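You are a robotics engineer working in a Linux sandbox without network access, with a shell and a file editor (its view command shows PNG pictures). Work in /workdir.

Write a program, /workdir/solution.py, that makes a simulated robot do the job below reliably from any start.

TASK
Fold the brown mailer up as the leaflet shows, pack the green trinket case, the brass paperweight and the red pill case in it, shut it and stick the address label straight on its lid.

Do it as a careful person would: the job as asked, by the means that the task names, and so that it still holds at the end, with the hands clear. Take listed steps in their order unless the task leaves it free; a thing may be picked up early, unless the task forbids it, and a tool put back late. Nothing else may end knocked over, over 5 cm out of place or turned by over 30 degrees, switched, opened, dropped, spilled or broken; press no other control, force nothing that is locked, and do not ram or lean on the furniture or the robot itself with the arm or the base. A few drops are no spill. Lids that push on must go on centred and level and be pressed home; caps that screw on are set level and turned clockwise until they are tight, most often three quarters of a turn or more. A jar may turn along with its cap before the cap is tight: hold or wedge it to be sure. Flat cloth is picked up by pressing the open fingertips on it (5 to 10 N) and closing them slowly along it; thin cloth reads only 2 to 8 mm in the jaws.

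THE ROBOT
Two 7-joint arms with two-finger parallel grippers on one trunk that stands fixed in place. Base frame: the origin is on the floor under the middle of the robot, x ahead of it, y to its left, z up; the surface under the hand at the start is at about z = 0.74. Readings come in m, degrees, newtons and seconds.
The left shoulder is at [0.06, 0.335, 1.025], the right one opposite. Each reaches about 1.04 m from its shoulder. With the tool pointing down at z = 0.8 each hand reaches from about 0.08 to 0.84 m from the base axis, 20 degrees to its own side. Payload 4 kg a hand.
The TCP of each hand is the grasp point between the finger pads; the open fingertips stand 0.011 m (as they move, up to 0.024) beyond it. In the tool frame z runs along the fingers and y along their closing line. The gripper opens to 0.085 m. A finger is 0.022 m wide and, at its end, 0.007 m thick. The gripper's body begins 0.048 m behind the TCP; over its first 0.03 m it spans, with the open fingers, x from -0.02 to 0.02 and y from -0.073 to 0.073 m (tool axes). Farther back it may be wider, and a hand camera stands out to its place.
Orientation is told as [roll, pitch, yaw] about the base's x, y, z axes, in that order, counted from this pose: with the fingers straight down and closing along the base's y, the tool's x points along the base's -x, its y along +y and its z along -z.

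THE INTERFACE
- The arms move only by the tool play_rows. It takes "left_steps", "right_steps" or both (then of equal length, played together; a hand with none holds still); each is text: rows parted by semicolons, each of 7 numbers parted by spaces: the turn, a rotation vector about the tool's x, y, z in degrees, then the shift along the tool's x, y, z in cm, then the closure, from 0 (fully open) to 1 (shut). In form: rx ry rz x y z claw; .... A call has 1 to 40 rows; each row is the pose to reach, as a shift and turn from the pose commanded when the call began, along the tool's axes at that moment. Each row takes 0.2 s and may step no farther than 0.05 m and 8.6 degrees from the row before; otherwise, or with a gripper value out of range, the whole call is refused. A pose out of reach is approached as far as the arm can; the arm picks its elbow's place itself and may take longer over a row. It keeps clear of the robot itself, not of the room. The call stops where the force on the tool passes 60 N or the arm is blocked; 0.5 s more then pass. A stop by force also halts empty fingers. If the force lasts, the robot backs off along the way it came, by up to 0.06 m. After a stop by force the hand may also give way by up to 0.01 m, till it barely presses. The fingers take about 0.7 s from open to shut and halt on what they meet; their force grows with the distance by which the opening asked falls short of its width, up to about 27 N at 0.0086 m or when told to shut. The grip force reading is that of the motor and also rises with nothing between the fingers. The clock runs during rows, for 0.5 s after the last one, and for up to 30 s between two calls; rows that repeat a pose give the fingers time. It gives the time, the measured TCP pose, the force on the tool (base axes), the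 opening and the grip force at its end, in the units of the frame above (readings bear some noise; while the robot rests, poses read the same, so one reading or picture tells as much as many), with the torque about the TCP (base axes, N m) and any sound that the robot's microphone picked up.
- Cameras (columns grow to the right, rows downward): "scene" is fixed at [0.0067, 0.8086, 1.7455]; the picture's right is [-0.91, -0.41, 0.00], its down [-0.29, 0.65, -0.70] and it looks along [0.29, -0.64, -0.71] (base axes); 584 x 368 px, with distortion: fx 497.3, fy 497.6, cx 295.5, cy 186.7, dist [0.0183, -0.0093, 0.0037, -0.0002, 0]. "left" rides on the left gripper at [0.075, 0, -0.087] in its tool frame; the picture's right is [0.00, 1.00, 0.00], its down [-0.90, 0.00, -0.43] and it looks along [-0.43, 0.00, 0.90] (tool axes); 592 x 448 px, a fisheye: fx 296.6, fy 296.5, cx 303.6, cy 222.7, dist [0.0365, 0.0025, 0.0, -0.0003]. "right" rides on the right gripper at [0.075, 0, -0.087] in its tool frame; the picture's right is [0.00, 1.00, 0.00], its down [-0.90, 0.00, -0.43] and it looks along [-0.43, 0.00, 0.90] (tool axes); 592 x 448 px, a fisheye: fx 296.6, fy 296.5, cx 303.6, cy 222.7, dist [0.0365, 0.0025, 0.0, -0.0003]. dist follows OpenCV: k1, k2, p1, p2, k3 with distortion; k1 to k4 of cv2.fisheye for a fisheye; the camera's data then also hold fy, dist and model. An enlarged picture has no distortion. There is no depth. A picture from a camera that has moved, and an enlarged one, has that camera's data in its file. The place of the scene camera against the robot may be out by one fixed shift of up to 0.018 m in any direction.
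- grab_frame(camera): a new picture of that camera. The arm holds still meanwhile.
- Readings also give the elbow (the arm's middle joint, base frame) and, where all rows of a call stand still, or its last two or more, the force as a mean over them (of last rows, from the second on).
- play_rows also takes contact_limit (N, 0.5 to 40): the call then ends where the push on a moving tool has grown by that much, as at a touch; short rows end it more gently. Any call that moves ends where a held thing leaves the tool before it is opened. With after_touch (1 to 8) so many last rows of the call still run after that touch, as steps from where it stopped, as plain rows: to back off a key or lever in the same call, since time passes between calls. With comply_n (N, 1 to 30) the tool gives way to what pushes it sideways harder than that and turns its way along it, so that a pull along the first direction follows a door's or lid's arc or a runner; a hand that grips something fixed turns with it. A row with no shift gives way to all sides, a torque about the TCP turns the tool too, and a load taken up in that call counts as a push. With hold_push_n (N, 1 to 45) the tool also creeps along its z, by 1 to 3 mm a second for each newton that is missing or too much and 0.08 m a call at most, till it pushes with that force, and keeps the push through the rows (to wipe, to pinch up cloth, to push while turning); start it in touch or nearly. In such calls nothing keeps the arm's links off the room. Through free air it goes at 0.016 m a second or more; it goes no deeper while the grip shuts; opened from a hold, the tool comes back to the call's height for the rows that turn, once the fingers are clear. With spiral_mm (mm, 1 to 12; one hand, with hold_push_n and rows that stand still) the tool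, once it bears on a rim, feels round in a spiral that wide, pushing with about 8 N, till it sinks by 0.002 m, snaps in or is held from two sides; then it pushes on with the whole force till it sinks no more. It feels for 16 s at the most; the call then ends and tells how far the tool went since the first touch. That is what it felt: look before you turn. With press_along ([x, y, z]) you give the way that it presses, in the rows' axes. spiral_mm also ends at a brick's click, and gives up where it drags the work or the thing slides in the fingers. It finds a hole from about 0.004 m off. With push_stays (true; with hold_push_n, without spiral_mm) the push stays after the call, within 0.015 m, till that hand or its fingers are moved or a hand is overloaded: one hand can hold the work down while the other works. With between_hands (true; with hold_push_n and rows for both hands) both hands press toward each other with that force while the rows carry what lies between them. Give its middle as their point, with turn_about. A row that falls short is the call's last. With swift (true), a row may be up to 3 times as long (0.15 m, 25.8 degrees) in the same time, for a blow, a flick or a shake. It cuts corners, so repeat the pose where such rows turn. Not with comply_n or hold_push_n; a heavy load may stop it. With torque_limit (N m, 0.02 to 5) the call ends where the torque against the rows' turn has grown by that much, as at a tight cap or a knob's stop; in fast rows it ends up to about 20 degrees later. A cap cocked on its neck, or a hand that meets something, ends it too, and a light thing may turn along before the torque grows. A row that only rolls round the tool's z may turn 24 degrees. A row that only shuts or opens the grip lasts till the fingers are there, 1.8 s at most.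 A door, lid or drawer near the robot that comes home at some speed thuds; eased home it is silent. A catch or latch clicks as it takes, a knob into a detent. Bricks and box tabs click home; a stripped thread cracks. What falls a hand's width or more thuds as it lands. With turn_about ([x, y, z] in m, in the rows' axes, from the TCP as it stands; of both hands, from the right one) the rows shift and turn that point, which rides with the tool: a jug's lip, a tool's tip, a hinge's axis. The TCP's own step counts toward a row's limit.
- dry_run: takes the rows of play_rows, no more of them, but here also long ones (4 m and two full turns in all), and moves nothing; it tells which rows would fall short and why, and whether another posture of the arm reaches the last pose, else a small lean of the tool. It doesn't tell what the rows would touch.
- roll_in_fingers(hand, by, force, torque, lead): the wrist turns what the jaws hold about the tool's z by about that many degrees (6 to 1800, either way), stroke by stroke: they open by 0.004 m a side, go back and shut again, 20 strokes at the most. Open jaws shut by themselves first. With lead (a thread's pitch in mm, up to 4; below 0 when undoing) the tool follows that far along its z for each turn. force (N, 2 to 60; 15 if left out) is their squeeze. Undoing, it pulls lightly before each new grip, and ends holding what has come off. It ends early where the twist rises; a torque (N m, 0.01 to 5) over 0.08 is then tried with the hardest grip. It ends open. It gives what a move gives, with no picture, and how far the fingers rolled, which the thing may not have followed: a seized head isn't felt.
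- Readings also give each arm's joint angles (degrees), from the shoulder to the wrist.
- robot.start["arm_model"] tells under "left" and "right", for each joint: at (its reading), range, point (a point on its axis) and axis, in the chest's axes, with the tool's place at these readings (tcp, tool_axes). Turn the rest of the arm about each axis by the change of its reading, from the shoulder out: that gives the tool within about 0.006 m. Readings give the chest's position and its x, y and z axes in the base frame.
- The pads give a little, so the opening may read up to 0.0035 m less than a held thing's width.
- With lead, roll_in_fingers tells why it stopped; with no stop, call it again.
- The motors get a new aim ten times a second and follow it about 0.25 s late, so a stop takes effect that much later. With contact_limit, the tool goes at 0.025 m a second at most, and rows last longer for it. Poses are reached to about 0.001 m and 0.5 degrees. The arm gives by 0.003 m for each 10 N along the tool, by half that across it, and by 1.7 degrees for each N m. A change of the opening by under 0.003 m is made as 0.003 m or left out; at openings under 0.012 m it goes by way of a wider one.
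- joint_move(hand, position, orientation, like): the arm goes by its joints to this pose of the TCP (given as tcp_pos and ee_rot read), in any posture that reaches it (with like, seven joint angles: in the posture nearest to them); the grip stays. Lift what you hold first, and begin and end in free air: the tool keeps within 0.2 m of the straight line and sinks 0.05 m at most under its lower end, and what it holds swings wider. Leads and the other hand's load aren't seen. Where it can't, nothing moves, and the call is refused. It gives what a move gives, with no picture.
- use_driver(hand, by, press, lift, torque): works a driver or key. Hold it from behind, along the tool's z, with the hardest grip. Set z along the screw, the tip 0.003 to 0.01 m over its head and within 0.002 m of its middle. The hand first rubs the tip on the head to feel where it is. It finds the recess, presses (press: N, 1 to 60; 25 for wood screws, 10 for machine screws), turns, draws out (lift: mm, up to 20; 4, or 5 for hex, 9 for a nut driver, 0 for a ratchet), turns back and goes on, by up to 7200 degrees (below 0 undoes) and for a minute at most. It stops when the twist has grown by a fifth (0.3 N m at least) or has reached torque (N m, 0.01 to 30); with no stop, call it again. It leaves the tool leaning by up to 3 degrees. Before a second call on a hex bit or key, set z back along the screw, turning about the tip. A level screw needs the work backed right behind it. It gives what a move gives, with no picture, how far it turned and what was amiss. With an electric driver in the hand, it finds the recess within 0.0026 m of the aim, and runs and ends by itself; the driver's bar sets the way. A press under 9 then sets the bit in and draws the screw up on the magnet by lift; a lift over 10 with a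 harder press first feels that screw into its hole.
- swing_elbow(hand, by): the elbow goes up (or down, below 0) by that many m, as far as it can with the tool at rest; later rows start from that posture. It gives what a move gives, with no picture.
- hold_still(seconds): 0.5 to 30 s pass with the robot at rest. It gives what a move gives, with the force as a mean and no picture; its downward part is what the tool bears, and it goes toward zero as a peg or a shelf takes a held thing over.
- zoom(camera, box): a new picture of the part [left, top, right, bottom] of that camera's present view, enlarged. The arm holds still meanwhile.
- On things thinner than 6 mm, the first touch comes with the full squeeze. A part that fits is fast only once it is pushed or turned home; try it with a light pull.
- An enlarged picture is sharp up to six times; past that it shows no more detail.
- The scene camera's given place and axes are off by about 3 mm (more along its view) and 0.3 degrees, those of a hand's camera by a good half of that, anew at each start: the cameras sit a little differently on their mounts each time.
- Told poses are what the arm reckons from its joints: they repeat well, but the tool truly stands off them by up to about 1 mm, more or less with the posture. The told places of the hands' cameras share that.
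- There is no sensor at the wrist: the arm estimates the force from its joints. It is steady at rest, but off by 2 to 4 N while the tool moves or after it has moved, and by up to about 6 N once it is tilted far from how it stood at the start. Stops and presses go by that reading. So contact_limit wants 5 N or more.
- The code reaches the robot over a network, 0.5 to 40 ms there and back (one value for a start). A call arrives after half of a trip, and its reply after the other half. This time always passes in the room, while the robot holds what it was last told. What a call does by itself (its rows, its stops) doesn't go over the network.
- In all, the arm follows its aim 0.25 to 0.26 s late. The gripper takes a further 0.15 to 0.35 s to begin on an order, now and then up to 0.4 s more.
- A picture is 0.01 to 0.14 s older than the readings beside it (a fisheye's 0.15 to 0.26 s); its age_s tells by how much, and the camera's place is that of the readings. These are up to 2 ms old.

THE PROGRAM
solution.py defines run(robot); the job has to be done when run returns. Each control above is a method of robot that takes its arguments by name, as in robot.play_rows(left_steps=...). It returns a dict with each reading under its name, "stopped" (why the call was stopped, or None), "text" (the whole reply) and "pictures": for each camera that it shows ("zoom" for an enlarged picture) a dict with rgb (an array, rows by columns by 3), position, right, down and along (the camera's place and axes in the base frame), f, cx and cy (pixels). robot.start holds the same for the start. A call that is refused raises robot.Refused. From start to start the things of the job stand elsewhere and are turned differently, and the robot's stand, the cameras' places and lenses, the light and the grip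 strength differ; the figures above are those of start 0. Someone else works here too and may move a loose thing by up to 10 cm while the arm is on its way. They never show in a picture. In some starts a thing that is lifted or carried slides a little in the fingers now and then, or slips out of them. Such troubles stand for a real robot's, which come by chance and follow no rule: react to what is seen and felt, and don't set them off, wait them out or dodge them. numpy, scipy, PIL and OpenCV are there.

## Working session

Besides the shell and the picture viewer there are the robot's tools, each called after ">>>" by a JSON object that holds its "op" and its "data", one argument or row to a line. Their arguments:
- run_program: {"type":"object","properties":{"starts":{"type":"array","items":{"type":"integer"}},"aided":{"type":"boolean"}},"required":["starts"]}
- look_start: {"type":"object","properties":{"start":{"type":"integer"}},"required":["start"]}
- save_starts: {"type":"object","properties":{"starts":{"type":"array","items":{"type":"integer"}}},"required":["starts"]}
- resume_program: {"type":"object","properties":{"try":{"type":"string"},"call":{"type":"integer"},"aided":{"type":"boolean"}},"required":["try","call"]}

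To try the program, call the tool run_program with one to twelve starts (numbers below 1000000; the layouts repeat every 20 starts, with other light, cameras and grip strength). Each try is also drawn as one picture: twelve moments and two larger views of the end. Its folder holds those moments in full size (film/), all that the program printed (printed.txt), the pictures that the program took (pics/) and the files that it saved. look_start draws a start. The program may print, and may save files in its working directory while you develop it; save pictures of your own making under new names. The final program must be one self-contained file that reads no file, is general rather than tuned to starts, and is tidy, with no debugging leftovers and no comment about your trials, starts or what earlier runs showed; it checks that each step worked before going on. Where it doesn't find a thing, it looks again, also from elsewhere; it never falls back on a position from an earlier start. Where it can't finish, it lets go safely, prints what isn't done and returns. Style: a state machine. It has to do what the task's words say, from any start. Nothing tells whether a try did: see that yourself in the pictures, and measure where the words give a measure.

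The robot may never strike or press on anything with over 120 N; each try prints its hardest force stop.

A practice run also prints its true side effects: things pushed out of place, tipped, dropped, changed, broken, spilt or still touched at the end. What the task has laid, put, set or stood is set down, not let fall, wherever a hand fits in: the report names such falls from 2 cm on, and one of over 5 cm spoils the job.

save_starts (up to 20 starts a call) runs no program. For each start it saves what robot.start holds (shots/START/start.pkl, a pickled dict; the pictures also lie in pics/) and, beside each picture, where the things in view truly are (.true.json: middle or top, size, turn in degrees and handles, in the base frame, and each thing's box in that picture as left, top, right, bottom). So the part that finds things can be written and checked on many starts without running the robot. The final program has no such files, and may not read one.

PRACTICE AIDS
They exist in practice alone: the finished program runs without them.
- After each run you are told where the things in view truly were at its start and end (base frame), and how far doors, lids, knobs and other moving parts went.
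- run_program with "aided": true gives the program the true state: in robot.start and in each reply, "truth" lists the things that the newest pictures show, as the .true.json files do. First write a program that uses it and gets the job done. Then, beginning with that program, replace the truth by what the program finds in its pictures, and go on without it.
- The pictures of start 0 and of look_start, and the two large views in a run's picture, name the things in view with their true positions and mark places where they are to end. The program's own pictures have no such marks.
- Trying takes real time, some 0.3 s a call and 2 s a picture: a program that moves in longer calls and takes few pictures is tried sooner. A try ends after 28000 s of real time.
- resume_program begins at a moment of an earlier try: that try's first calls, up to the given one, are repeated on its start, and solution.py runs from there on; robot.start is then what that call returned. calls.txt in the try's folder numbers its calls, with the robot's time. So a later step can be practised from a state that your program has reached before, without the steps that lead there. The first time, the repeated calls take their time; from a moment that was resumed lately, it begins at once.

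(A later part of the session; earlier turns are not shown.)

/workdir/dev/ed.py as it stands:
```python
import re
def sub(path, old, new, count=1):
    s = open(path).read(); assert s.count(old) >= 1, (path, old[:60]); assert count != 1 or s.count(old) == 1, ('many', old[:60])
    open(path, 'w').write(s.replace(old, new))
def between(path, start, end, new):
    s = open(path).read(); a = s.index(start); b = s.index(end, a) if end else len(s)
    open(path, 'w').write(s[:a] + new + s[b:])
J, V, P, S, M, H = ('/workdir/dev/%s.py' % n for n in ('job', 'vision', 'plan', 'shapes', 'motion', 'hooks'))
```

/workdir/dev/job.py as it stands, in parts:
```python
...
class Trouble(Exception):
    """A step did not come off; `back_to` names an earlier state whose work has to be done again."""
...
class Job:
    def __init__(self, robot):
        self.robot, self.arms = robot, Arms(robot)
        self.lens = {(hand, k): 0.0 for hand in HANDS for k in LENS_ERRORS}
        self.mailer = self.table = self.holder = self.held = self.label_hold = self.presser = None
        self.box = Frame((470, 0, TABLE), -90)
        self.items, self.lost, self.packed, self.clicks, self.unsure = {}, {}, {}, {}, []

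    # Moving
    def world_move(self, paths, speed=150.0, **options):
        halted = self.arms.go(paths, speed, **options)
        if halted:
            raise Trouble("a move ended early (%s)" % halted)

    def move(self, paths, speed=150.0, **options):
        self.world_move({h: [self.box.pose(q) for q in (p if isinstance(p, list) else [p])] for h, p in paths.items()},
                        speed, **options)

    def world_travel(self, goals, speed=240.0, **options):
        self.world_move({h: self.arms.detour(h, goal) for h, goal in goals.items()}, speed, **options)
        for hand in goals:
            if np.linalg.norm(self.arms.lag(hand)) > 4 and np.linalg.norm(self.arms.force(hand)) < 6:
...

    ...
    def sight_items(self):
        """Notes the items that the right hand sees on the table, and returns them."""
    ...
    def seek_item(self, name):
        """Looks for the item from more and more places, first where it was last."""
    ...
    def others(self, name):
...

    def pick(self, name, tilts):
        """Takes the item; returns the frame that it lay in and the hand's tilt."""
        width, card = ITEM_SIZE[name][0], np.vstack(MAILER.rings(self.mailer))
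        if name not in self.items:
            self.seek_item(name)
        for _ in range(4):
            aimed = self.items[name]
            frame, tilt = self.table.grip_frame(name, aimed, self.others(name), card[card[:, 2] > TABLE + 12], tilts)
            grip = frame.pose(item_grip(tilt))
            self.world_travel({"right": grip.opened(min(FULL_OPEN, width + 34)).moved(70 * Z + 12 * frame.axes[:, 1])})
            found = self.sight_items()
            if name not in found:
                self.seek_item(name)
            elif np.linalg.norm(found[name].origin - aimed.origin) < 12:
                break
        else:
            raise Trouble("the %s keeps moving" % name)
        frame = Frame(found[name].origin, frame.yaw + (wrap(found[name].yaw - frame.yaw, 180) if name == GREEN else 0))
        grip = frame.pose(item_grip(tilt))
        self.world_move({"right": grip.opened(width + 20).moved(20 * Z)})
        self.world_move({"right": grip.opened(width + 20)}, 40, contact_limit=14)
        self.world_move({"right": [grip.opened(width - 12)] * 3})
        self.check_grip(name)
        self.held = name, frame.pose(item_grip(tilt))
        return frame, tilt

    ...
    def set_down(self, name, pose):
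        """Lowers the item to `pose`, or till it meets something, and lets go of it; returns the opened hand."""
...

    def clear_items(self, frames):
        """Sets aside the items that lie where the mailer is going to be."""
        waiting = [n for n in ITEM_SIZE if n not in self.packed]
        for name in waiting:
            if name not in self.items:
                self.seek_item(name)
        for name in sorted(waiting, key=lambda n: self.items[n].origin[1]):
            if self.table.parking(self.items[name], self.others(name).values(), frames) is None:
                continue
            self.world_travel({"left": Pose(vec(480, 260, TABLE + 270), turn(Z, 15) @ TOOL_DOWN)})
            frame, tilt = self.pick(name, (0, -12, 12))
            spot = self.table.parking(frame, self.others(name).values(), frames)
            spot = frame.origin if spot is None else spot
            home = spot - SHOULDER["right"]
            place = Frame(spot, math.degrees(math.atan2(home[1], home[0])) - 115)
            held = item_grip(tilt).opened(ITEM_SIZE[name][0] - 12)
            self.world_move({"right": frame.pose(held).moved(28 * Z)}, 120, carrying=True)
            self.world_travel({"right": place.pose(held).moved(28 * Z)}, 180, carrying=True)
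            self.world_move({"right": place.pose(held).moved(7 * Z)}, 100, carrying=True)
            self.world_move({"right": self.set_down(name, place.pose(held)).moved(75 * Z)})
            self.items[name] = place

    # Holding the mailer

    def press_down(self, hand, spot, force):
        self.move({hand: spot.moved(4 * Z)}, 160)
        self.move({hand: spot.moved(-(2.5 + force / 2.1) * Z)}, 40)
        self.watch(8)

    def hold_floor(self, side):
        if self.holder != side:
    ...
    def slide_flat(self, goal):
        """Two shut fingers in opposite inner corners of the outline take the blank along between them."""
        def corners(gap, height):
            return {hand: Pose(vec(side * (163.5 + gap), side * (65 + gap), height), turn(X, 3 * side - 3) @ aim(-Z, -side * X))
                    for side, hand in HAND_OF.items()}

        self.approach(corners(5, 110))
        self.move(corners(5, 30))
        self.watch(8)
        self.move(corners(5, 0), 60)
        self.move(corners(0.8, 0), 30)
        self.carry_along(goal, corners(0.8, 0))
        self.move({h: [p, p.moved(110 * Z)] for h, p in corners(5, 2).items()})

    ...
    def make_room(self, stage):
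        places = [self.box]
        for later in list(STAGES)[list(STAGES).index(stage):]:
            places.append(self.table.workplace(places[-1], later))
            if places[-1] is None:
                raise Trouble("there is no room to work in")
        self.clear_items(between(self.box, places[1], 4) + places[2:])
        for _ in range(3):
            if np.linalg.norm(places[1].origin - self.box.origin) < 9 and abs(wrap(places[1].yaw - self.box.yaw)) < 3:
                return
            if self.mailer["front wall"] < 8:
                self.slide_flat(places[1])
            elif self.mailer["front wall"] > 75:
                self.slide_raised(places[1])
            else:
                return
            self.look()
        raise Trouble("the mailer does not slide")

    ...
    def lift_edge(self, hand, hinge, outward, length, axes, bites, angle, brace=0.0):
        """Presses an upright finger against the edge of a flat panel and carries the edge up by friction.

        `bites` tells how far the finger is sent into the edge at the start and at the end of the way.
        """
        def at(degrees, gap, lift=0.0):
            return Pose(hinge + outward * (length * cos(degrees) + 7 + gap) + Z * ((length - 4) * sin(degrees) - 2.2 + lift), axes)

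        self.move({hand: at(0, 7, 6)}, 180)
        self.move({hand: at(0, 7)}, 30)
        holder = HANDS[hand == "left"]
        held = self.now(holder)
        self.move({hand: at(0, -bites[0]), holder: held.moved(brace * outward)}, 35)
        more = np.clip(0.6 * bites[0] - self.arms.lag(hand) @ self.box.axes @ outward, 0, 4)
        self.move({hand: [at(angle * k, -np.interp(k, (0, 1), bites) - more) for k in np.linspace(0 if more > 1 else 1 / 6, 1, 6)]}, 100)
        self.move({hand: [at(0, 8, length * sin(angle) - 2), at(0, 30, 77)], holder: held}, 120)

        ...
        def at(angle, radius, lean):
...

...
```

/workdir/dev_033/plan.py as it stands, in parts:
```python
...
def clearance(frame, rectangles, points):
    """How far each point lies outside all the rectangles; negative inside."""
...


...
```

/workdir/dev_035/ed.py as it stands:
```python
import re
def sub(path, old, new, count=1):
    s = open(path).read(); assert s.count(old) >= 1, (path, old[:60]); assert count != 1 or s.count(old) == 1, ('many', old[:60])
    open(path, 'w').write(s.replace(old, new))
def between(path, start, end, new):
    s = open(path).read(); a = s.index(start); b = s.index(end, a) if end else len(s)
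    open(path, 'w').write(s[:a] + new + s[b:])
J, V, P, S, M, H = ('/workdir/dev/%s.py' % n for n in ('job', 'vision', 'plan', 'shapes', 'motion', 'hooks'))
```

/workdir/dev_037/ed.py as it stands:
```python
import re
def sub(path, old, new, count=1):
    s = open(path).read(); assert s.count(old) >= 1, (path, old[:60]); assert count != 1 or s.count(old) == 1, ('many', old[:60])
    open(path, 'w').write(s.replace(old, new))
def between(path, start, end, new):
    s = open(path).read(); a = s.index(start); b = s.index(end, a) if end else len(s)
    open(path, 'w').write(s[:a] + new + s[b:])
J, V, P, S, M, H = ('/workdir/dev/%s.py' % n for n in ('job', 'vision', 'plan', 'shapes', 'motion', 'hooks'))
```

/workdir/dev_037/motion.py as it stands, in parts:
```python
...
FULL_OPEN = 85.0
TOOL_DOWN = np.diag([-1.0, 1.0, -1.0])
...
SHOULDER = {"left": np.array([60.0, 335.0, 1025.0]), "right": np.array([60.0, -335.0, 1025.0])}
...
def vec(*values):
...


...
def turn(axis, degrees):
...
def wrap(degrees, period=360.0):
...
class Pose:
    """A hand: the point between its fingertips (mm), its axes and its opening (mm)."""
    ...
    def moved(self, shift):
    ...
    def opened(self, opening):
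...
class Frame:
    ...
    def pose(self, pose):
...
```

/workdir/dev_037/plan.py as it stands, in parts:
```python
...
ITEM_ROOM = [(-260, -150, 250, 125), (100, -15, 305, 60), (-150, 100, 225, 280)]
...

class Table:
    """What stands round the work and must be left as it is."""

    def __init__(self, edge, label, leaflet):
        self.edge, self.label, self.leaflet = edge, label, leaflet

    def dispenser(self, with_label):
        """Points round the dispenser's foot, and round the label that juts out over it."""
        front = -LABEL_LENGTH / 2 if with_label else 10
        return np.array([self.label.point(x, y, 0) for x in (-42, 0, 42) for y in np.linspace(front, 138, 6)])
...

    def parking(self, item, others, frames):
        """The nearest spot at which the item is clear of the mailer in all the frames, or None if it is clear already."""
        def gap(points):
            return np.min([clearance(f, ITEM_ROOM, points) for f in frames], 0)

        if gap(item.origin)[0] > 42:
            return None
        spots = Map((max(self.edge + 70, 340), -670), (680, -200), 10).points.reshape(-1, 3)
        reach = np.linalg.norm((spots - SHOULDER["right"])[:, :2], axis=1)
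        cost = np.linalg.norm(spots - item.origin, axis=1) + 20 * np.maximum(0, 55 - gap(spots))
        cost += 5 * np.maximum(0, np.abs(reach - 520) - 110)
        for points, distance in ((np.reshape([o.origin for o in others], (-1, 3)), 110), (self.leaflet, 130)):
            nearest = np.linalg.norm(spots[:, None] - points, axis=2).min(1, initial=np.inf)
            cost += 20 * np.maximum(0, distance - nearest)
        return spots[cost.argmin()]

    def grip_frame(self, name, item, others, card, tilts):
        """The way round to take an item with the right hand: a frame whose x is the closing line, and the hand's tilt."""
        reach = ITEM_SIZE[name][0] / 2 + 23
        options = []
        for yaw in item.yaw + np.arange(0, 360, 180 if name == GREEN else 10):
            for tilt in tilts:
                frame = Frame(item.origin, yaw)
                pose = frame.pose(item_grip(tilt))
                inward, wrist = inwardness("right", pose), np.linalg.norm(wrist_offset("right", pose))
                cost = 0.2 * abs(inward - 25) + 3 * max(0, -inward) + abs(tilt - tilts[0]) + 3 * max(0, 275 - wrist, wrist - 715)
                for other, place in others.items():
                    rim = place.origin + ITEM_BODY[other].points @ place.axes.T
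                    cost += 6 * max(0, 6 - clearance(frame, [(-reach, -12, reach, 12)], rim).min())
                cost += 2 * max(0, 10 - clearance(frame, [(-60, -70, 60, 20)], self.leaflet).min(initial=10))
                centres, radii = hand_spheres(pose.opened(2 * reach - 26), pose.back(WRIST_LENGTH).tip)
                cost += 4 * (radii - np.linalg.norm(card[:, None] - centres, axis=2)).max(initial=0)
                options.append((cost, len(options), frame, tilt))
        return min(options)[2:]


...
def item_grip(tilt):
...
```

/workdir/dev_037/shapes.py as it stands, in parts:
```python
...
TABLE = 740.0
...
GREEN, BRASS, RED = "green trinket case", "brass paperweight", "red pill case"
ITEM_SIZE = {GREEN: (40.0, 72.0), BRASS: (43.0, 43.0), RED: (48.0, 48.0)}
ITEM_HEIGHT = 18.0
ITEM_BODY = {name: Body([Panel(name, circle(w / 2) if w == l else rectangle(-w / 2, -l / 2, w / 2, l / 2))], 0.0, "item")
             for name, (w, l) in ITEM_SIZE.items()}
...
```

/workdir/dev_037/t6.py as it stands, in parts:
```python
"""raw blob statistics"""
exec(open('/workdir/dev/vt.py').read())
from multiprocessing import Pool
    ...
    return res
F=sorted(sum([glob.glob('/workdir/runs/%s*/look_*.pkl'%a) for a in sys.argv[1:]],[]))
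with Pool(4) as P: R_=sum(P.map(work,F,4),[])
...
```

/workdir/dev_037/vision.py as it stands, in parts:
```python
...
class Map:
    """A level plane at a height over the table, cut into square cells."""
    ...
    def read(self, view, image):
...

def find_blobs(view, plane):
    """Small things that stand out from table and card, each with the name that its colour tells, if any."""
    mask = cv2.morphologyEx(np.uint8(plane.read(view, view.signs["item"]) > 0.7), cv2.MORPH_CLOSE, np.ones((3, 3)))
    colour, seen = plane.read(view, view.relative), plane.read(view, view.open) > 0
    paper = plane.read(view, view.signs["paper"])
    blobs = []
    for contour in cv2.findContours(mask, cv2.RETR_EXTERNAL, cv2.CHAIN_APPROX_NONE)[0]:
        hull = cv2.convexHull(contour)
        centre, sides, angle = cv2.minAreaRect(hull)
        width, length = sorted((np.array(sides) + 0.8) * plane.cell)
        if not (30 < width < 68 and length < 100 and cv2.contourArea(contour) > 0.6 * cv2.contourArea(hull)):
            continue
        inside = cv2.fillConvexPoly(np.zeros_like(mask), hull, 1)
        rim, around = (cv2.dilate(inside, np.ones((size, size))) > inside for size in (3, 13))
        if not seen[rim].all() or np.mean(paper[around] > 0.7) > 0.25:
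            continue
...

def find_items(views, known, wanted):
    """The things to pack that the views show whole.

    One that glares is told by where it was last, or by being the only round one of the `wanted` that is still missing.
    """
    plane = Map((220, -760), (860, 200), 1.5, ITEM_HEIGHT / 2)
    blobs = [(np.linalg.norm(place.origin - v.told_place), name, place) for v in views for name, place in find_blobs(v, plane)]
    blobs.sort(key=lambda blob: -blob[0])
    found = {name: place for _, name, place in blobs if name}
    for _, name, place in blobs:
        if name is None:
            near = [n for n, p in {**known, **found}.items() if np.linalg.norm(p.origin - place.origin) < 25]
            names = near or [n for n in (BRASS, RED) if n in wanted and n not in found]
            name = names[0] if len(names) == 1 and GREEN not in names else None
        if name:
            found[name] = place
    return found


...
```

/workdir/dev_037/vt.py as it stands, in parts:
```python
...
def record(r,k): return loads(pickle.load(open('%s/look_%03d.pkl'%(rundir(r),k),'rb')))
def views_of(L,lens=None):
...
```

View /workdir/v.png

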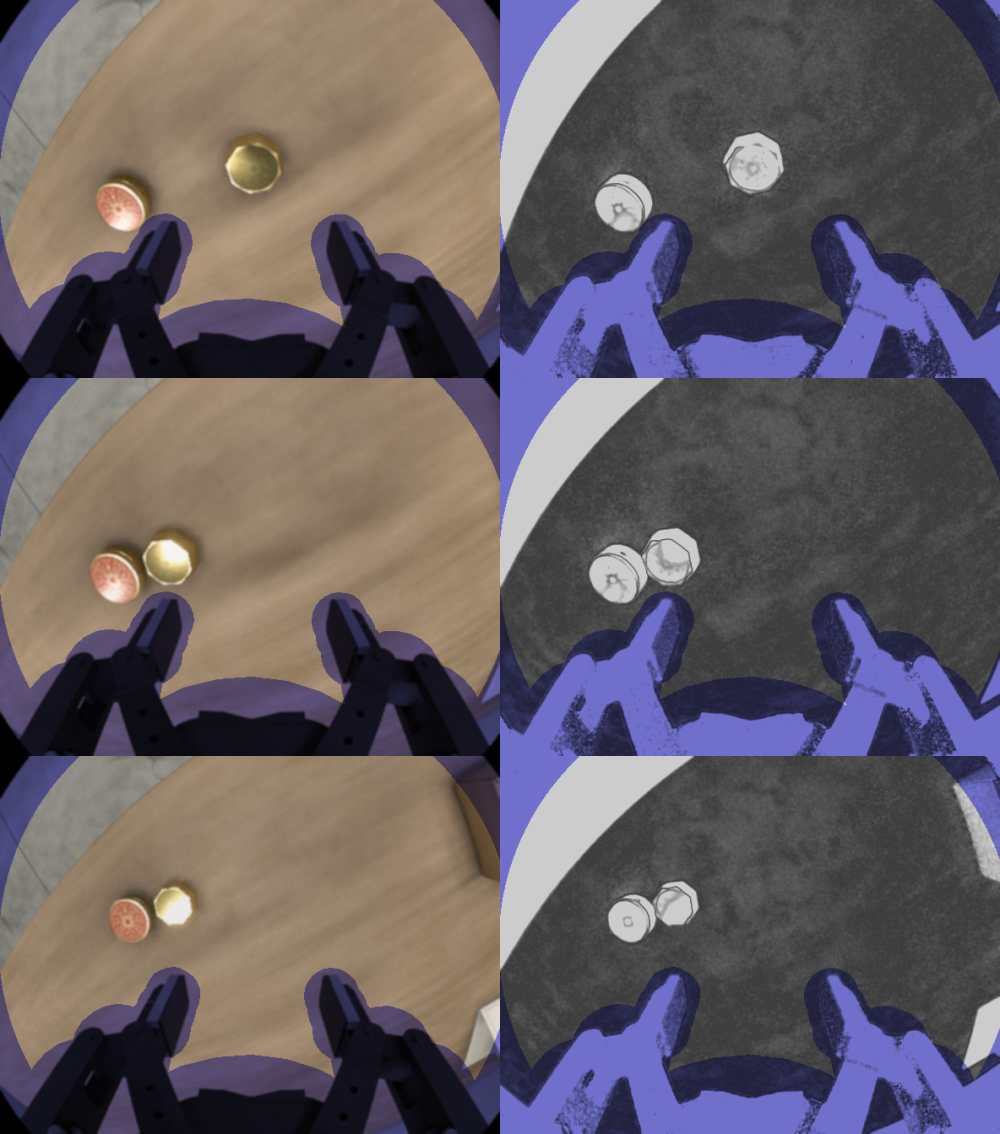

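```bash
cd /workdir; python3 - <<'E'
import cv2,numpy as np
d='/workdir/runs/038_start63/trouble_2_1_%s.png'
ims=[cv2.imread(d%c) for c in 'slr']
ims=[cv2.resize(i,(i.shape[1]*420//i.shape[0],420)) for i in ims]
cv2.imwrite('/workdir/v.png',np.hstack(ims))
E
head -3 runs/038_start63/log.txt | cut -c1-300; grep -h 'force on the tool passed' runs/03[3-8]*/log.txt | cut -c1-120; grep -l 'force on the tool passed' runs/03[3-8]*/log.txt; for d in runs/03[3-8]_start{3,23,43,63}; do [ -f $d/log.txt ] && grep '^1make\|^2front' $d/log.txt | cut -c1-200; done; awk '$1>=126 && $1<=140' runs/038_start63/trace.txt | sed 's/ l\[.*r\[/ r[/'
```

```text
0survey #0 t0: edge 232.5 leaf 696.0 items 3
1make_r #12 t13: g r b goal(440,-210,-94)
2front_ #81 t105: 13 e-1,0,0 14 e-1,1,0 15 e-2,1,-0 fw=12/12 mv4 {#99 stopped in row 18 (left hand): the force on the to
2front_ #66 t94: {#78 stopped in row 1 (right hand): the force on the tool passed its limit at 60 N (the readings are fr
runs/033_start6/log.txt
runs/038_start63/log.txt
1make_r #12 t13: w40.2 pick gre e-3,-2 w40.2 w48.0 pick red e-2,1 w48.0 w30.8 TROUBLE the brass paperweight is not in the fingers
1make_r #48 t74: 7 e0,0,1 RECOVERED w41.0 pick bra e-0,2 w41.0 10 e0,0,1 11 e0,1,1 goal(450,-210,-94) 12 e0,0,0
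2front_ #86 t131: 13 e0,0,0 14 e-2,1,0 15 e-1,2,0 fw=9/10 mv5 TROUBLE the front wall stands at 10 degrees
2front_ #106 t150: 16 e-1,1,1 w48.0 pick red e-0,1 w48.0 RECOVERED 18 e-1,1,1 19 e-2,1,0 20 e-2,3,-1 fw=10/12 mv7 21 e-1,1,0 fw=?/107 rfe=-30/-33 lfe=-30/-37 mv12
1make_r #12 t13: g(-5,-1) r b goal(450,-200,-87)
2front_ #66 t108: FAULT7 TROUBLE fault
2front_ #82 t123: 12 fw=?/3 RECOVERED lag8 15 fw=24/23 mv7 16 fw=?/91 rfe=-41/-39 lfe=-41/-40
1make_r #12 t13: g r b goal(440,-210,-94)
2front_ #66 t94: {#78 stopped in row 1 (right hand): the force on the tool passed its limit at 60 N (the readings are from after the stop); the commande} TROUBLE a move ended early (stopped in row 1 (
2front_ #81 t108: 12 fw=?/2 r goal(450,-200,-87) RECOVERED lag8 19 fw=22/22 mv6 20 fw=?/92 rfe=-41/-39 lfe=-41/-39
126 play t186 r[ 307 -227  854] F[0 1 0] w0.0 q-16,21,-47,133,28,35,40
127 hold t187 r[ 307 -227  854] F[0 1 0] w0.0 q-16,21,-47,133,28,35,40
130 play t188 r[ 319 -228  768] F[1 0 0] w0.0 q3,34,-24,137,49,18,21
131 play t189 r[ 320 -227  764] F[0 0 5] w0.0 q5,34,-22,137,50,16,20
132 play t190 r[ 331 -228  764] F[-14   1  10] w0.0 q1,36,-26,134,48,20,24
133 play t192 r[ 361 -228  810] F[-11   0   6] w0.0 q-10,32,-38,127,37,33,36
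134 play t193 r[ 296 -229  839] F[ 1  1 -1] w0.0 q-12,22,-44,136,31,31,35
135 hold t194 r[ 297 -228  839] F[ 1  1 -1] w0.0 q-12,22,-44,136,31,31,35
138 play t202 r[ 426 -247  805] F[-3  0  0] w0.0 q-46,58,-69,118,51,43,133
139 play t203 r[ 437 -247  792] F[-10  -2  26] w0.0 q-44,59,-67,117,53,42,134
140 hold t209 r[ 440 -246  784] F[-2  0 10] w0.0 q-44,60,-66,117,54,41,133
```

View /workdir/v.png

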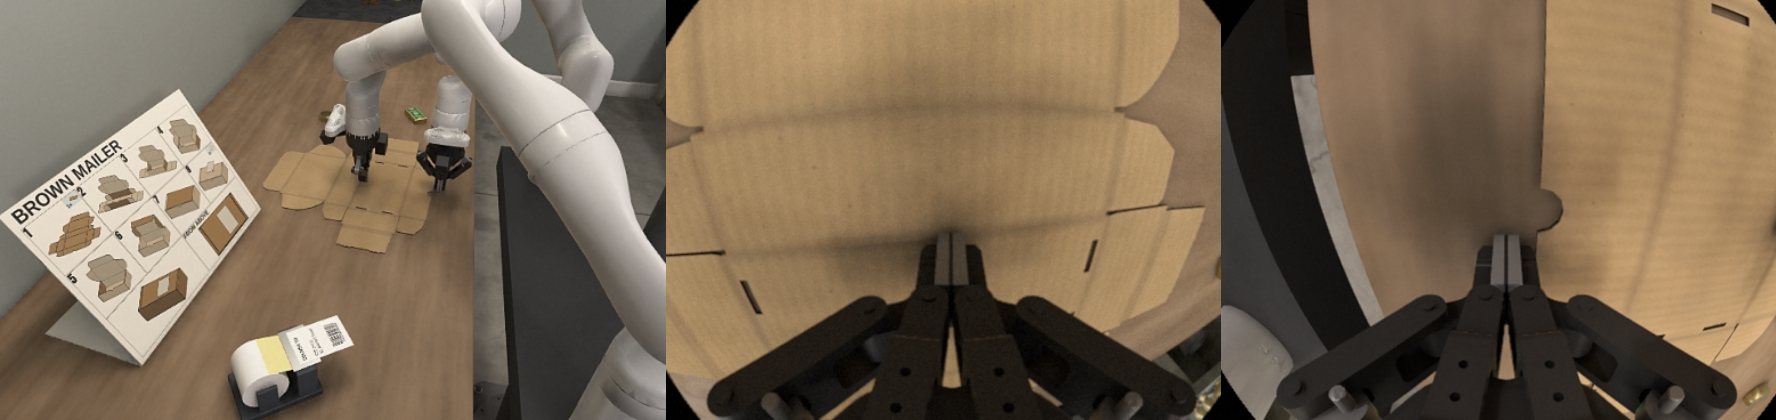

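```bash
cd /workdir; cat > /tmp/e.py <<'E'
exec(open('/workdir/dev/ed.py').read())
sub(V, '''def find_blobs(view, plane):
''', '''def outlines(mask, waist):
    """The outline of each patch of the mask; a patch is cut apart where it is narrower than twice `waist` cells."""
    for contour in cv2.findContours(mask, cv2.RETR_EXTERNAL, cv2.CHAIN_APPROX_NONE)[0]:
        if cv2.contourArea(contour) < waist ** 2:
            continue
        patch = cv2.drawContours(np.zeros_like(mask), [contour], 0, 1, -1)
        count, cores = cv2.connectedComponents(np.uint8(cv2.distanceTransform(patch, cv2.DIST_L2, 5) > waist))
        if count <= 2:
            yield contour
            continue
        for core in range(1, count):
            piece = patch & (cv2.distanceTransform(np.uint8(cores != core), cv2.DIST_L2, 5) <= waist)
            yield np.vstack(cv2.findContours(piece, cv2.RETR_EXTERNAL, cv2.CHAIN_APPROX_NONE)[0])


def find_blobs(view, plane):
''')
sub(V, '''    for contour in cv2.findContours(mask, cv2.RETR_EXTERNAL, cv2.CHAIN_APPROX_NONE)[0]:
        hull =''', '''    for contour in outlines(mask, 18 / plane.cell):
        hull =''')
E
cp dev/vision.py /tmp/vision_old.py; python3 /tmp/e.py; cat > /tmp/b.py <<'E'
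exec(open('/workdir/dev/vt.py').read())
old=open('/tmp/vision_old.py').read(); a=old.index('def find_blobs'); b=old.index('def find_items')
exec(old[a:b].replace('def find_blobs','def old_blobs'))
plane = Map((220, -760), (860, 200), 1.5, ITEM_HEIGHT / 2)
n=0; t0=time.time()
for d in sorted(glob.glob('/workdir/runs/'+sys.argv[1]+'*')):
    r=d.split('/')[-1].replace('start','')
    for f in sorted(glob.glob(d+'/look_*.pkl')):
        k=int(f[-7:-4]); L=record(r,k)
        if not (L['hands']==['right'] or L['tag'].startswith('0')) or 'take' in L['tag']: continue
        for v in views_of(L):
            n+=1
            A,B=[sorted((str(nm),*np.int32(fr.origin[:2]).tolist()) for nm,fr in g(v,plane)) for g in (old_blobs,find_blobs)]
            if A!=B:
                T=L['T']
                def e(x): return '%s%s'%(x[0][0],min([(round(float(np.hypot(x[1]-1000*T[m]['centre'][0],x[2]-1000*T[m]['centre'][1]))),m[0]) for m in ITEM_SIZE if m in T],default=x[1:]))
                print(r,k,v.hand[0],'lost',[e(x) for x in A if x not in B],'new',[e(x) for x in B if x not in A])
print(n,time.time()-t0)
E
(python3 /tmp/b.py '03[35]' > /tmp/b1.txt 2>&1 & python3 /tmp/b.py '03[678]' > /tmp/b2.txt 2>&1; wait); cat /tmp/b1.txt /tmp/b2.txt | cut -c1-150 | head -70
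```

```text
033_0 2 r lost ["g(2, 'g')"] new ["N(8, 'g')"]
033_0 3 r lost [] new ["g(193, 'g')"]
033_6 1 r lost ["g(140, 'g')"] new ["N(138, 'g')", "N(159, 'g')"]
033_8 1 l lost [] new ["N(269, 'g')"]
033_8 3 r lost ["b(5, 'b')"] new ["b(6, 'b')", "b(10, 'b')"]
035_33 1 l lost [] new ["N(169, 'b')"]
035_38 1 l lost ["b(3, 'b')"] new ["b(7, 'b')", "b(1, 'b')"]
035_5 1 l lost [] new ["b(9, 'b')"]
035_5 3 r lost ["r(3, 'r')"] new ["r(5, 'r')", "r(9, 'r')"]
225 70.15668678283691
036_15 57 r lost [] new ["N(332, 'r')"]
036_16 57 r lost [] new ["g(5, 'g')"]
036_16 66 r lost [] new ["g(4, 'g')"]
037_44 1 l lost [] new ["N(282, 'g')"]
037_45 3 r lost [] new ["r(7, 'r')"]
038_61 3 r lost [] new ["g(151, 'g')"]
038_65 44 r lost [] new ["N(3, 'b')", "r(0, 'r')"]
038_65 46 r lost [] new ["N(1, 'b')"]
038_65 47 r lost [] new ["N(0, 'r')", "N(0, 'b')"]
038_65 49 r lost [] new ["N(1, 'b')", "r(1, 'r')"]
038_65 50 r lost [] new ["N(1, 'r')", "N(0, 'b')"]
038_65 52 r lost [] new ["N(1, 'b')", "r(1, 'r')"]
038_65 53 r lost [] new ["N(1, 'r')", "N(1, 'b')"]
038_65 56 r lost [] new ["N(1, 'b')", "r(1, 'r')"]
038_65 57 r lost [] new ["N(1, 'r')", "N(2, 'b')"]
038_65 59 r lost [] new ["N(1, 'b')", "r(1, 'r')"]
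038_65 60 r lost [] new ["N(1, 'r')", "N(1, 'b')"]
038_65 62 r lost [] new ["N(1, 'b')", "r(1, 'r')"]
038_65 63 r lost [] new ["N(1, 'r')", "N(2, 'b')"]
038_65 65 r lost [] new ["N(1, 'b')", "r(1, 'r')"]
038_65 66 r lost [] new ["N(2, 'r')", "N(2, 'b')"]
038_69 2 l lost [] new ["N(234, 'g')"]
038_69 3 r lost ["b(8, 'b')"] new ["b(5, 'b')", "b(12, 'b')"]
346 102.76486349105835
```

```bash
cd /workdir; cat > /tmp/e.py <<'E'
exec(open('/workdir/dev/ed.py').read())
between(V, 'def outlines(mask, waist):', 'def find_blobs', '''def outlines(mask, cell):
    """The outline of each patch of the mask; one that is large enough for two or three items is cut apart at its waists."""
    waist, disc = 18 / cell, cv2.getStructuringElement(cv2.MORPH_ELLIPSE, (7, 7))
    for contour in cv2.findContours(mask, cv2.RETR_EXTERNAL, cv2.CHAIN_APPROX_NONE)[0]:
        pieces = []
        if 2900 < cv2.contourArea(contour) * cell ** 2 < 9000:
            patch = cv2.morphologyEx(cv2.drawContours(np.zeros_like(mask), [contour], 0, 1, -1), cv2.MORPH_CLOSE, disc)
            count, cores = cv2.connectedComponents(np.uint8(cv2.distanceTransform(patch, cv2.DIST_L2, 5) > waist))
            for core in range(1, count):
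                piece = patch & (cv2.distanceTransform(np.uint8(cores != core), cv2.DIST_L2, 5) <= waist)
                pieces += cv2.findContours(piece, cv2.RETR_EXTERNAL, cv2.CHAIN_APPROX_NONE)[0]
        yield from pieces if len(pieces) > 1 else [contour]


''')
sub(V, 'outlines(mask, 18 / plane.cell)', 'outlines(mask, plane.cell)')
E
python3 /tmp/e.py; (python3 /tmp/b.py '03[35]' > /tmp/b1.txt 2>&1 & python3 /tmp/b.py '03[678]' > /tmp/b2.txt 2>&1; wait); cat /tmp/b1.txt /tmp/b2.txt | cut -c1-150 | head -70
```

```text
035_33 1 l lost [] new ["N(167, 'b')"]
225 62.88769054412842
038_65 43 r lost [] new ["b(5, 'b')", "r(1, 'r')"]
038_65 44 r lost [] new ["N(3, 'b')", "r(0, 'r')"]
038_65 46 r lost [] new ["N(1, 'b')"]
038_65 47 r lost [] new ["N(0, 'r')", "N(0, 'b')"]
038_65 49 r lost [] new ["N(1, 'b')", "r(1, 'r')"]
038_65 50 r lost [] new ["N(1, 'r')", "N(0, 'b')"]
038_65 52 r lost [] new ["N(1, 'b')", "r(1, 'r')"]
038_65 53 r lost [] new ["N(1, 'r')", "N(1, 'b')"]
038_65 56 r lost [] new ["N(1, 'b')", "r(1, 'r')"]
038_65 57 r lost [] new ["N(1, 'r')", "N(1, 'b')"]
038_65 59 r lost [] new ["N(1, 'b')", "r(1, 'r')"]
038_65 60 r lost [] new ["N(1, 'r')", "N(1, 'b')"]
038_65 62 r lost [] new ["N(1, 'b')", "r(1, 'r')"]
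038_65 63 r lost [] new ["N(1, 'r')", "N(2, 'b')"]
038_65 65 r lost [] new ["N(1, 'b')", "r(1, 'r')"]
038_65 66 r lost [] new ["N(1, 'r')", "N(2, 'b')"]
346 95.31695747375488
```

```bash
cd /workdir; cat > /tmp/e.py <<'E'
exec(open('/workdir/dev/ed.py').read())
# plan
between(P, '    def parking(self, item, others, frames):', '        spots = Map(', '''    def parking(self, item, others, frames):
        """The nearest spot at which the item is clear of the others, and of the mailer in all the frames."""
''')
sub(P, 'np.maximum(0, 55 - gap(spots))', 'np.maximum(0, 55 - room_for_items(frames, spots))')
sub(P, '''class Table:
''', '''def room_for_items(frames, points):
    return np.min([clearance(f, ITEM_ROOM, points) for f in frames], 0)


def room_for_fingers(name, frame, other, place):
    """How far the other item lies from the fingers that open round the named one along the frame's x."""
    reach = ITEM_SIZE[name][0] / 2 + 23
    return clearance(frame, [(-reach, -12, reach, 12)], place.origin + ITEM_BODY[other].points @ place.axes.T).min()


class Table:
''')
sub(P, '''        reach = ITEM_SIZE[name][0] / 2 + 23
        options = []
''', '''        options = []
''')
sub(P, '''                for other, place in others.items():
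                    rim = place.origin + ITEM_BODY[other].points @ place.axes.T
                    cost += 6 * max(0, 6 - clearance(frame, [(-reach, -12, reach, 12)], rim).min())
''', '''                cost += sum(6 * max(0, 6 - room_for_fingers(name, frame, *other)) for other in others.items())
''')
sub(P, 'pose.opened(2 * reach - 26)', 'pose.opened(ITEM_SIZE[name][0] + 20)')
# job
sub(J, '''        self.items, self.lost, self.packed, self.clicks, self.unsure = {}, {}, {}, {}, []
''', '''        self.items, self.lost, self.packed, self.clicks = {}, {}, {}, {}
        self.unsure, self.places, self.seen = [], [], []
''')
between(J, '        for _ in range(4):\n            aimed', '        else:\n            raise Trouble("the %s keeps', '''        for _ in range(4):
            aimed = self.items[name]
            if name == GREEN:
                for other, place in self.others(name).items():
                    if room_for_fingers(name, aimed, other, place) < -2:
                        self.set_aside(other)
            frame, tilt = self.table.grip_frame(name, aimed, self.others(name), card[card[:, 2] > TABLE + 12], tilts)
            above = frame.pose(item_grip(tilt)).opened(min(FULL_OPEN, width + 34)).moved(70 * Z + 12 * frame.axes[:, 1])
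            self.world_travel({"right": above})
            if name not in self.sight_items():
                self.seek_item(name)
            found = self.items[name]
            if np.linalg.norm(found.origin - aimed.origin) < 12:
                break
''')
sub(J, '''        frame = Frame(found[name].origin, frame.yaw + (wrap(found[name].yaw - frame.yaw, 180) if name == GREEN else 0))
''', '''        if np.linalg.norm(self.arms.command["right"].tip - above.tip) > 10:
            self.world_travel({"right": above})
        frame = Frame(found.origin, frame.yaw + (wrap(found.yaw - frame.yaw, 180) if name == GREEN else 0))
''')
between(J, '    def clear_items(self, frames):', '    # Holding the mailer', '''    def set_aside(self, name):
        frame, tilt = self.pick(name, (0, -12, 12))
        spot = self.table.parking(frame, self.others(name).values(), self.places)
        home = spot - SHOULDER["right"]
        place = Frame(spot, math.degrees(math.atan2(home[1], home[0])) - 115)
        held = item_grip(tilt).opened(ITEM_SIZE[name][0] - 12)
        self.world_move({"right": frame.pose(held).moved(28 * Z)}, 120, carrying=True)
        self.world_travel({"right": place.pose(held).moved(28 * Z)}, 180, carrying=True)
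        self.world_move({"right": place.pose(held).moved(7 * Z)}, 100, carrying=True)
        self.world_move({"right": self.set_down(name, place.pose(held)).moved(75 * Z)})
        self.items[name] = place

    def clear_items(self):
        """Sets aside the items that lie where the mailer is going to be."""
        waiting = [n for n in ITEM_SIZE if n not in self.packed]
        for name in waiting:
            if name not in self.items:
                self.seek_item(name)
        for name in sorted(waiting, key=lambda n: self.items[n].origin[1]):
            if room_for_items(self.places, self.items[name].origin)[0] < 42:
                self.world_travel({"left": Pose(vec(480, 260, TABLE + 270), turn(Z, 15) @ TOOL_DOWN)})
                self.set_aside(name)

''')
sub(J, '''        self.clear_items(between(self.box, places[1], 4) + places[2:])
''', '''        self.places = between(self.box, places[1], 4) + places[2:]
        self.clear_items()
''')
sub(J, '''        self.move({hand: at(0, 7)}, 30)
''', '''        self.move({hand: at(0, 7)}, 11)
''')
sub(J, '''spot.moved(-(2.5 + force / 2.1) * Z)}, 40)''', '''spot.moved(-(2.5 + force / 2.1) * Z)}, 25)''')
sub(J, '''        self.move(corners(5, 0), 60)
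''', '''        self.move(corners(5, 5), 80)
        self.move(corners(5, 0), 13)
''')
E
python3 /tmp/e.py; sed -n '/def parking/,/return spots/p' dev/plan.py; sed -n '/def pick/,/return frame, tilt/p' dev/job.py; grep -h '^1make\|^5make\|^9make' runs/038_start6[12]/log.txt | cut -c1-420; awk '$1>=24 && $1<=30' runs/038_start62/trace.txt
```

```text
    def parking(self, item, others, frames):
        """The nearest spot at which the item is clear of the others, and of the mailer in all the frames."""
        spots = Map((max(self.edge + 70, 340), -670), (680, -200), 10).points.reshape(-1, 3)
        reach = np.linalg.norm((spots - SHOULDER["right"])[:, :2], axis=1)
        cost = np.linalg.norm(spots - item.origin, axis=1) + 20 * np.maximum(0, 55 - room_for_items(frames, spots))
        cost += 5 * np.maximum(0, np.abs(reach - 520) - 110)
        for points, distance in ((np.reshape([o.origin for o in others], (-1, 3)), 110), (self.leaflet, 130)):
            nearest = np.linalg.norm(spots[:, None] - points, axis=2).min(1, initial=np.inf)
            cost += 20 * np.maximum(0, distance - nearest)
        return spots[cost.argmin()]
    def pick(self, name, tilts):
        """Takes the item; returns the frame that it lay in and the hand's tilt."""
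        width, card = ITEM_SIZE[name][0], np.vstack(MAILER.rings(self.mailer))
        if name not in self.items:
            self.seek_item(name)
        for _ in range(4):
            aimed = self.items[name]
            if name == GREEN:
                for other, place in self.others(name).items():
                    if room_for_fingers(name, aimed, other, place) < -2:
                        self.set_aside(other)
            frame, tilt = self.table.grip_frame(name, aimed, self.others(name), card[card[:, 2] > TABLE + 12], tilts)
            above = frame.pose(item_grip(tilt)).opened(min(FULL_OPEN, width + 34)).moved(70 * Z + 12 * frame.axes[:, 1])
            self.world_travel({"right": above})
            if name not in self.sight_items():
                self.seek_item(name)
            found = self.items[name]
            if np.linalg.norm(found.origin - aimed.origin) < 12:
                break
        else:
            raise Trouble("the %s keeps moving" % name)
        if np.linalg.norm(self.arms.command["right"].tip - above.tip) > 10:
            self.world_travel({"right": above})
        frame = Frame(found.origin, frame.yaw + (wrap(found.yaw - frame.yaw, 180) if name == GREEN else 0))
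        grip = frame.pose(item_grip(tilt))
        self.world_move({"right": grip.opened(width + 20).moved(20 * Z)})
        self.world_move({"right": grip.opened(width + 20)}, 40, contact_limit=14)
        self.world_move({"right": [grip.opened(width - 12)] * 3})
        self.check_grip(name)
        self.held = name, frame.pose(item_grip(tilt))
        return frame, tilt
1make_r #13 t28: w36.4 TROUBLE the red pill case is not in the fingers
1make_r #23 t42: RECOVERED r b g goal(470,-60,-87)
5make_r #155 t237: goal(510,-110,-87)
9make_r #233 t383: goal(520,-70,-87)
1make_r #12 t13: b TROUBLE a move ended early (stopped in row 1 (right hand): the held thing left
1make_r #24 t34: {#28 left hand OOR: row 9 (row 9: joint 4 at its end; short by 0.029 m and 2.0 degrees)} RECOVERED b TROUBLE a move ended early (stopped in row 2 (right hand): the held thing left
1make_r #45 t62: {#49 left hand OOR: row 9 (row 9: joint 4 at its end; short by 0.025 m and 2.0 degrees)} RECOVERED b g r goal(460,-60,-87) 15 mv27 goal(460,-60,-87)
5make_r #192 t274: goal(510,-90,-87)
9make_r #271 t444:
25 play t36 l[ 480  260 1034] F[0 0 0] w0.0 q-34,33,-72,87,32,82,126 r[ 555 -256  868] F[ 0  0 -1] w42.8 q-13,42,-36,90,27,58,134
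26 play t38 l[ 480  260 1034] F[0 0 0] w0.0 q-34,33,-72,87,32,82,126 r[ 556 -276 1033] F[-1  0  0] w42.8 q-17,32,-41,73,20,82,143
27 play t40 l[ 479  280 1034] F[ 1 -1  0] w0.0 q-37,33,-73,88,32,82,128 r[ 556 -276 1032] F[-1  0  0] w42.8 q-17,32,-41,73,21,82,143
28 play t43 l[316 256 978] F[0 1 0] w0.0 q-109,35,-132,145,38,29,87 r[ 512 -142  974] F[-1 -2  0] w0.0 q-38,49,-72,94,13,54,167
29 hold t44 l[316 256 978] F[0 1 0] w0.0 q-109,35,-132,145,38,29,87 r[ 511 -142  974] F[-1 -2  0] w0.0 q-38,49,-71,94,13,54,167
```

```bash
cd /workdir; awk '($1>=13 && $1<=21) || ($1>=32 && $1<=43) || ($1>=53 && $1<=63)' runs/038_start62/trace.txt | sed 's/ l\[.*r\[/ r[/'; echo; awk '$1>=312 && $1<=324' runs/038_start75/trace.txt | sed 's/ l\[.*r\[/ r[/'; cat > /tmp/a.py <<'E'
exec(open('/workdir/dev/vt.py').read())
ims=[]
for k in range(4,10):
    L=record('038_62',k); T=L['T']
    print(k,L['tag'],L['hands'],' '.join('%s(%.0f,%.0f,%.0f y%.0f)'%(n[0],*(1000*np.array(T[n]['centre'])),T[n]['yaw']) for n in ITEM_SIZE if n in T), np.round(L['reading']['right_ee_rot']))
E
python3 /tmp/a.py
```

```text
13 play t22 r[ 526 -110  950] F[ 0  0 -1] w85.3 q16,34,-16,80,9,68,52
14 play t26 r[ 566 -256  827] F[-1  0  1] w77.9 q-11,46,-33,89,29,54,134
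15 hold t27 r[ 566 -256  827] F[-1  0  1] w77.9 q-11,46,-33,89,29,54,134
17 play t28 r[ 555 -254  781] F[0 0 0] w62.9 q-10,49,-31,94,32,47,130
18 play t30 r[ 555 -254  761] F[-1  0  0] w62.9 q-9,51,-30,94,33,44,129
19 play t31 r[ 554 -254  766] F[-2  0  0] w43.5 q-9,50,-30,94,33,45,130
20 play t33 r[ 555 -254  795] F[ 0 -1 -1] w37.7 q-10,48,-32,93,32,48,131
21 play t34 r[ 556 -256  794] F[ 0  0 -1] w30.9 q-11,48,-32,93,32,48,131
32 play t48 r[ 580 -256  887] F[0 0 0] w70.0 q-16,46,-45,82,34,66,135
33 hold t48 r[ 580 -256  887] F[0 0 0] w70.0 q-16,46,-45,82,34,66,135
35 play t52 r[ 581 -256  887] F[-1  0  0] w70.0 q-16,46,-45,82,34,66,135
36 play t55 r[ 566 -256  827] F[-1  0  1] w76.8 q-15,48,-41,89,36,56,128
37 hold t56 r[ 566 -256  827] F[-1  0  1] w76.8 q-15,48,-41,89,36,56,128
39 play t58 r[ 554 -252  781] F[-1  0 -1] w62.9 q-14,51,-38,94,39,50,124
40 play t59 r[ 555 -252  761] F[ 0 -2  0] w62.9 q-13,53,-37,94,41,47,123
41 play t60 r[ 554 -252  766] F[-1 -1 -1] w43.5 q-13,53,-37,94,40,48,124
42 play t62 r[ 554 -251  794] F[ 0  0 -1] w30.9 q-14,50,-39,93,38,51,125
53 play t77 r[ 580 -252  886] F[0 0 0] w70.0 q-17,47,-47,82,35,66,134
54 hold t78 r[ 580 -251  886] F[0 0 0] w70.0 q-17,46,-47,82,35,66,134
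56 play t80 r[ 580 -251  886] F[0 0 0] w70.0 q-17,46,-47,82,35,66,134
57 play t82 r[ 566 -254  826] F[0 0 1] w77.2 q-15,49,-42,89,37,57,122
58 hold t84 r[ 566 -254  827] F[0 0 1] w77.2 q-15,49,-42,89,37,57,122
60 play t85 r[ 556 -250  781] F[0 0 0] w63.2 q-14,52,-39,93,40,50,119
61 play t86 r[ 556 -250  760] F[0 0 0] w63.2 q-13,54,-38,93,42,48,118
62 play t87 r[ 556 -249  766] F[-1  0 -1] w43.5 q-13,53,-38,93,41,49,118
63 play t89 r[ 557 -250  795] F[ 0  0 -1] w43.5 q-14,51,-40,92,39,52,120

312 play t487 r[ 510 -266  898] F[ 0  0 -2] w60.5 q-48,60,-80,96,39,64,129
313 play t489 r[ 511 -265  897] F[0 1 0] w60.5 q-48,60,-80,96,40,64,128
314 play t491 r[ 436 -529  829] F[ 0  0 -2] w82.8 q-50,34,-41,128,83,33,72
315 hold t492 r[ 436 -529  829] F[ 0  0 -2] w82.8 q-50,34,-41,127,83,33,72
317 play t493 r[ 428 -518  783] F[ 1 -1 -2] w68.8 q-46,40,-37,131,101,35,53
318 play t494 r[ 428 -518  763] F[ 0 -1 -1] w68.8 q-45,44,-37,132,107,37,48
319 play t496 r[ 427 -516  769] F[ 0  0 -2] w48.1 q-45,43,-37,132,106,36,48
320 play t497 r[ 426 -516  798] F[-1 -2 -1] w48.1 q-46,38,-37,131,96,33,57
321 play t497 r[ 432 -503  797] F[ 1  0 -2] w35.7 q-45,38,-38,131,96,33,60
4 1make_r ['right'] g(383,-179,748 y96) b(556,-254,748 y69) r(648,-172,749 y-112) [ -0.   0. -15.]
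5 1make_r ['left', 'right'] g(383,-179,748 y96) b(556,-252,748 y67) r(648,-172,749 y-112) [36. -6. 12.]
6 1make_r ['right'] g(383,-179,748 y96) b(556,-252,748 y67) r(648,-172,749 y-112) [ -0.   0. -11.]
7 1make_r ['right'] g(383,-179,748 y96) b(556,-252,748 y67) r(648,-172,749 y-112) [  0.   0. -15.]
8 1make_r ['left', 'right'] g(383,-179,748 y96) b(556,-249,748 y65) r(648,-172,749 y-112) [36. -6. 12.]
9 1make_r ['right'] g(383,-179,748 y96) b(556,-249,748 y65) r(648,-172,749 y-112) [  0.   0. -11.]
```

```bash
cd /workdir; for d in runs/03[4-8]*; do o=$(grep -o '\(^[0-9]*[a-z_]* #[0-9]* t[0-9]*:\)\|[ ][gbr]\(([-0-9,]*)\)\? \(w[0-9.]* \)\?TROUBLE.\{0,75\}\| w[0-9.]* TROUBLE.\{0,40\}' $d/log.txt | grep -B1 TROUBLE | grep -v '^--' | sed 's/a move ended early (stopped in //; s/(right hand): the held.*//; s/ #.*//; s/TROUBLE//; s/is not in.*//' | tr '\n' ' '); [ -n "$o" ] && echo "${d#runs/} $o"; done; awk '$1>=13 && $1<=22' runs/038_start61/trace.txt | sed 's/ l\[.*r\[/ r[/'
```

```text
034_start11 12pack  w30.7  the brass paperweight  
034_start16 13pack  w36.0  the red pill case  
034_start19 1make_r  w35.9  the red pill case  
034_start6 12pack  b  row 2  
035_start29 1make_r  r w27.5  the green trinket case  
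035_start30 1make_r  b  row 1  13pack  r  row 2  
035_start32 13pack  w36.0  the red pill case  
035_start33 1make_r  r  row 8  1make_r  b  row 8  
035_start77 1make_r  r  row 2  
036_start15 12pack  b  row 2  
036_start4 1make_r  b  row 8  1make_r  g  row 9  13pack  r  row 4  
037_start45 1make_r  r  row 2  
037_start46 1make_r  g w28.0  the green trinket case  
037_start47 11pack  w27.6  the green trinket case  
037_start56 12pack  b  row 1  12pack  b  row 8  
038_start61 1make_r  w36.4  the red pill case  
038_start62 1make_r  b  row 1  1make_r  b  row 2  
038_start64 12pack  b  row 7  
038_start75 1make_r  g  row 16  13pack  r(-0,-3)  row 1  
14 play t35 r[ 495 -239  951] F[0 0 0] w85.2 q-2,25,-20,94,10,62,65
15 play t37 r[ 414 -369  825] F[0 0 0] w85.2 q-30,31,-31,120,26,36,126
16 hold t38 r[ 414 -369  825] F[0 0 0] w85.2 q-29,31,-31,120,26,36,126
18 play t40 r[ 405 -363  780] F[0 0 0] w68.4 q-24,36,-25,124,32,27,120
19 play t41 r[ 405 -363  759] F[ 0 -1  0] w68.4 q-21,38,-21,125,35,23,118
20 play t42 r[ 406 -364  766] F[ 0  0 -1] w36.4 q-22,37,-22,125,34,24,118
```

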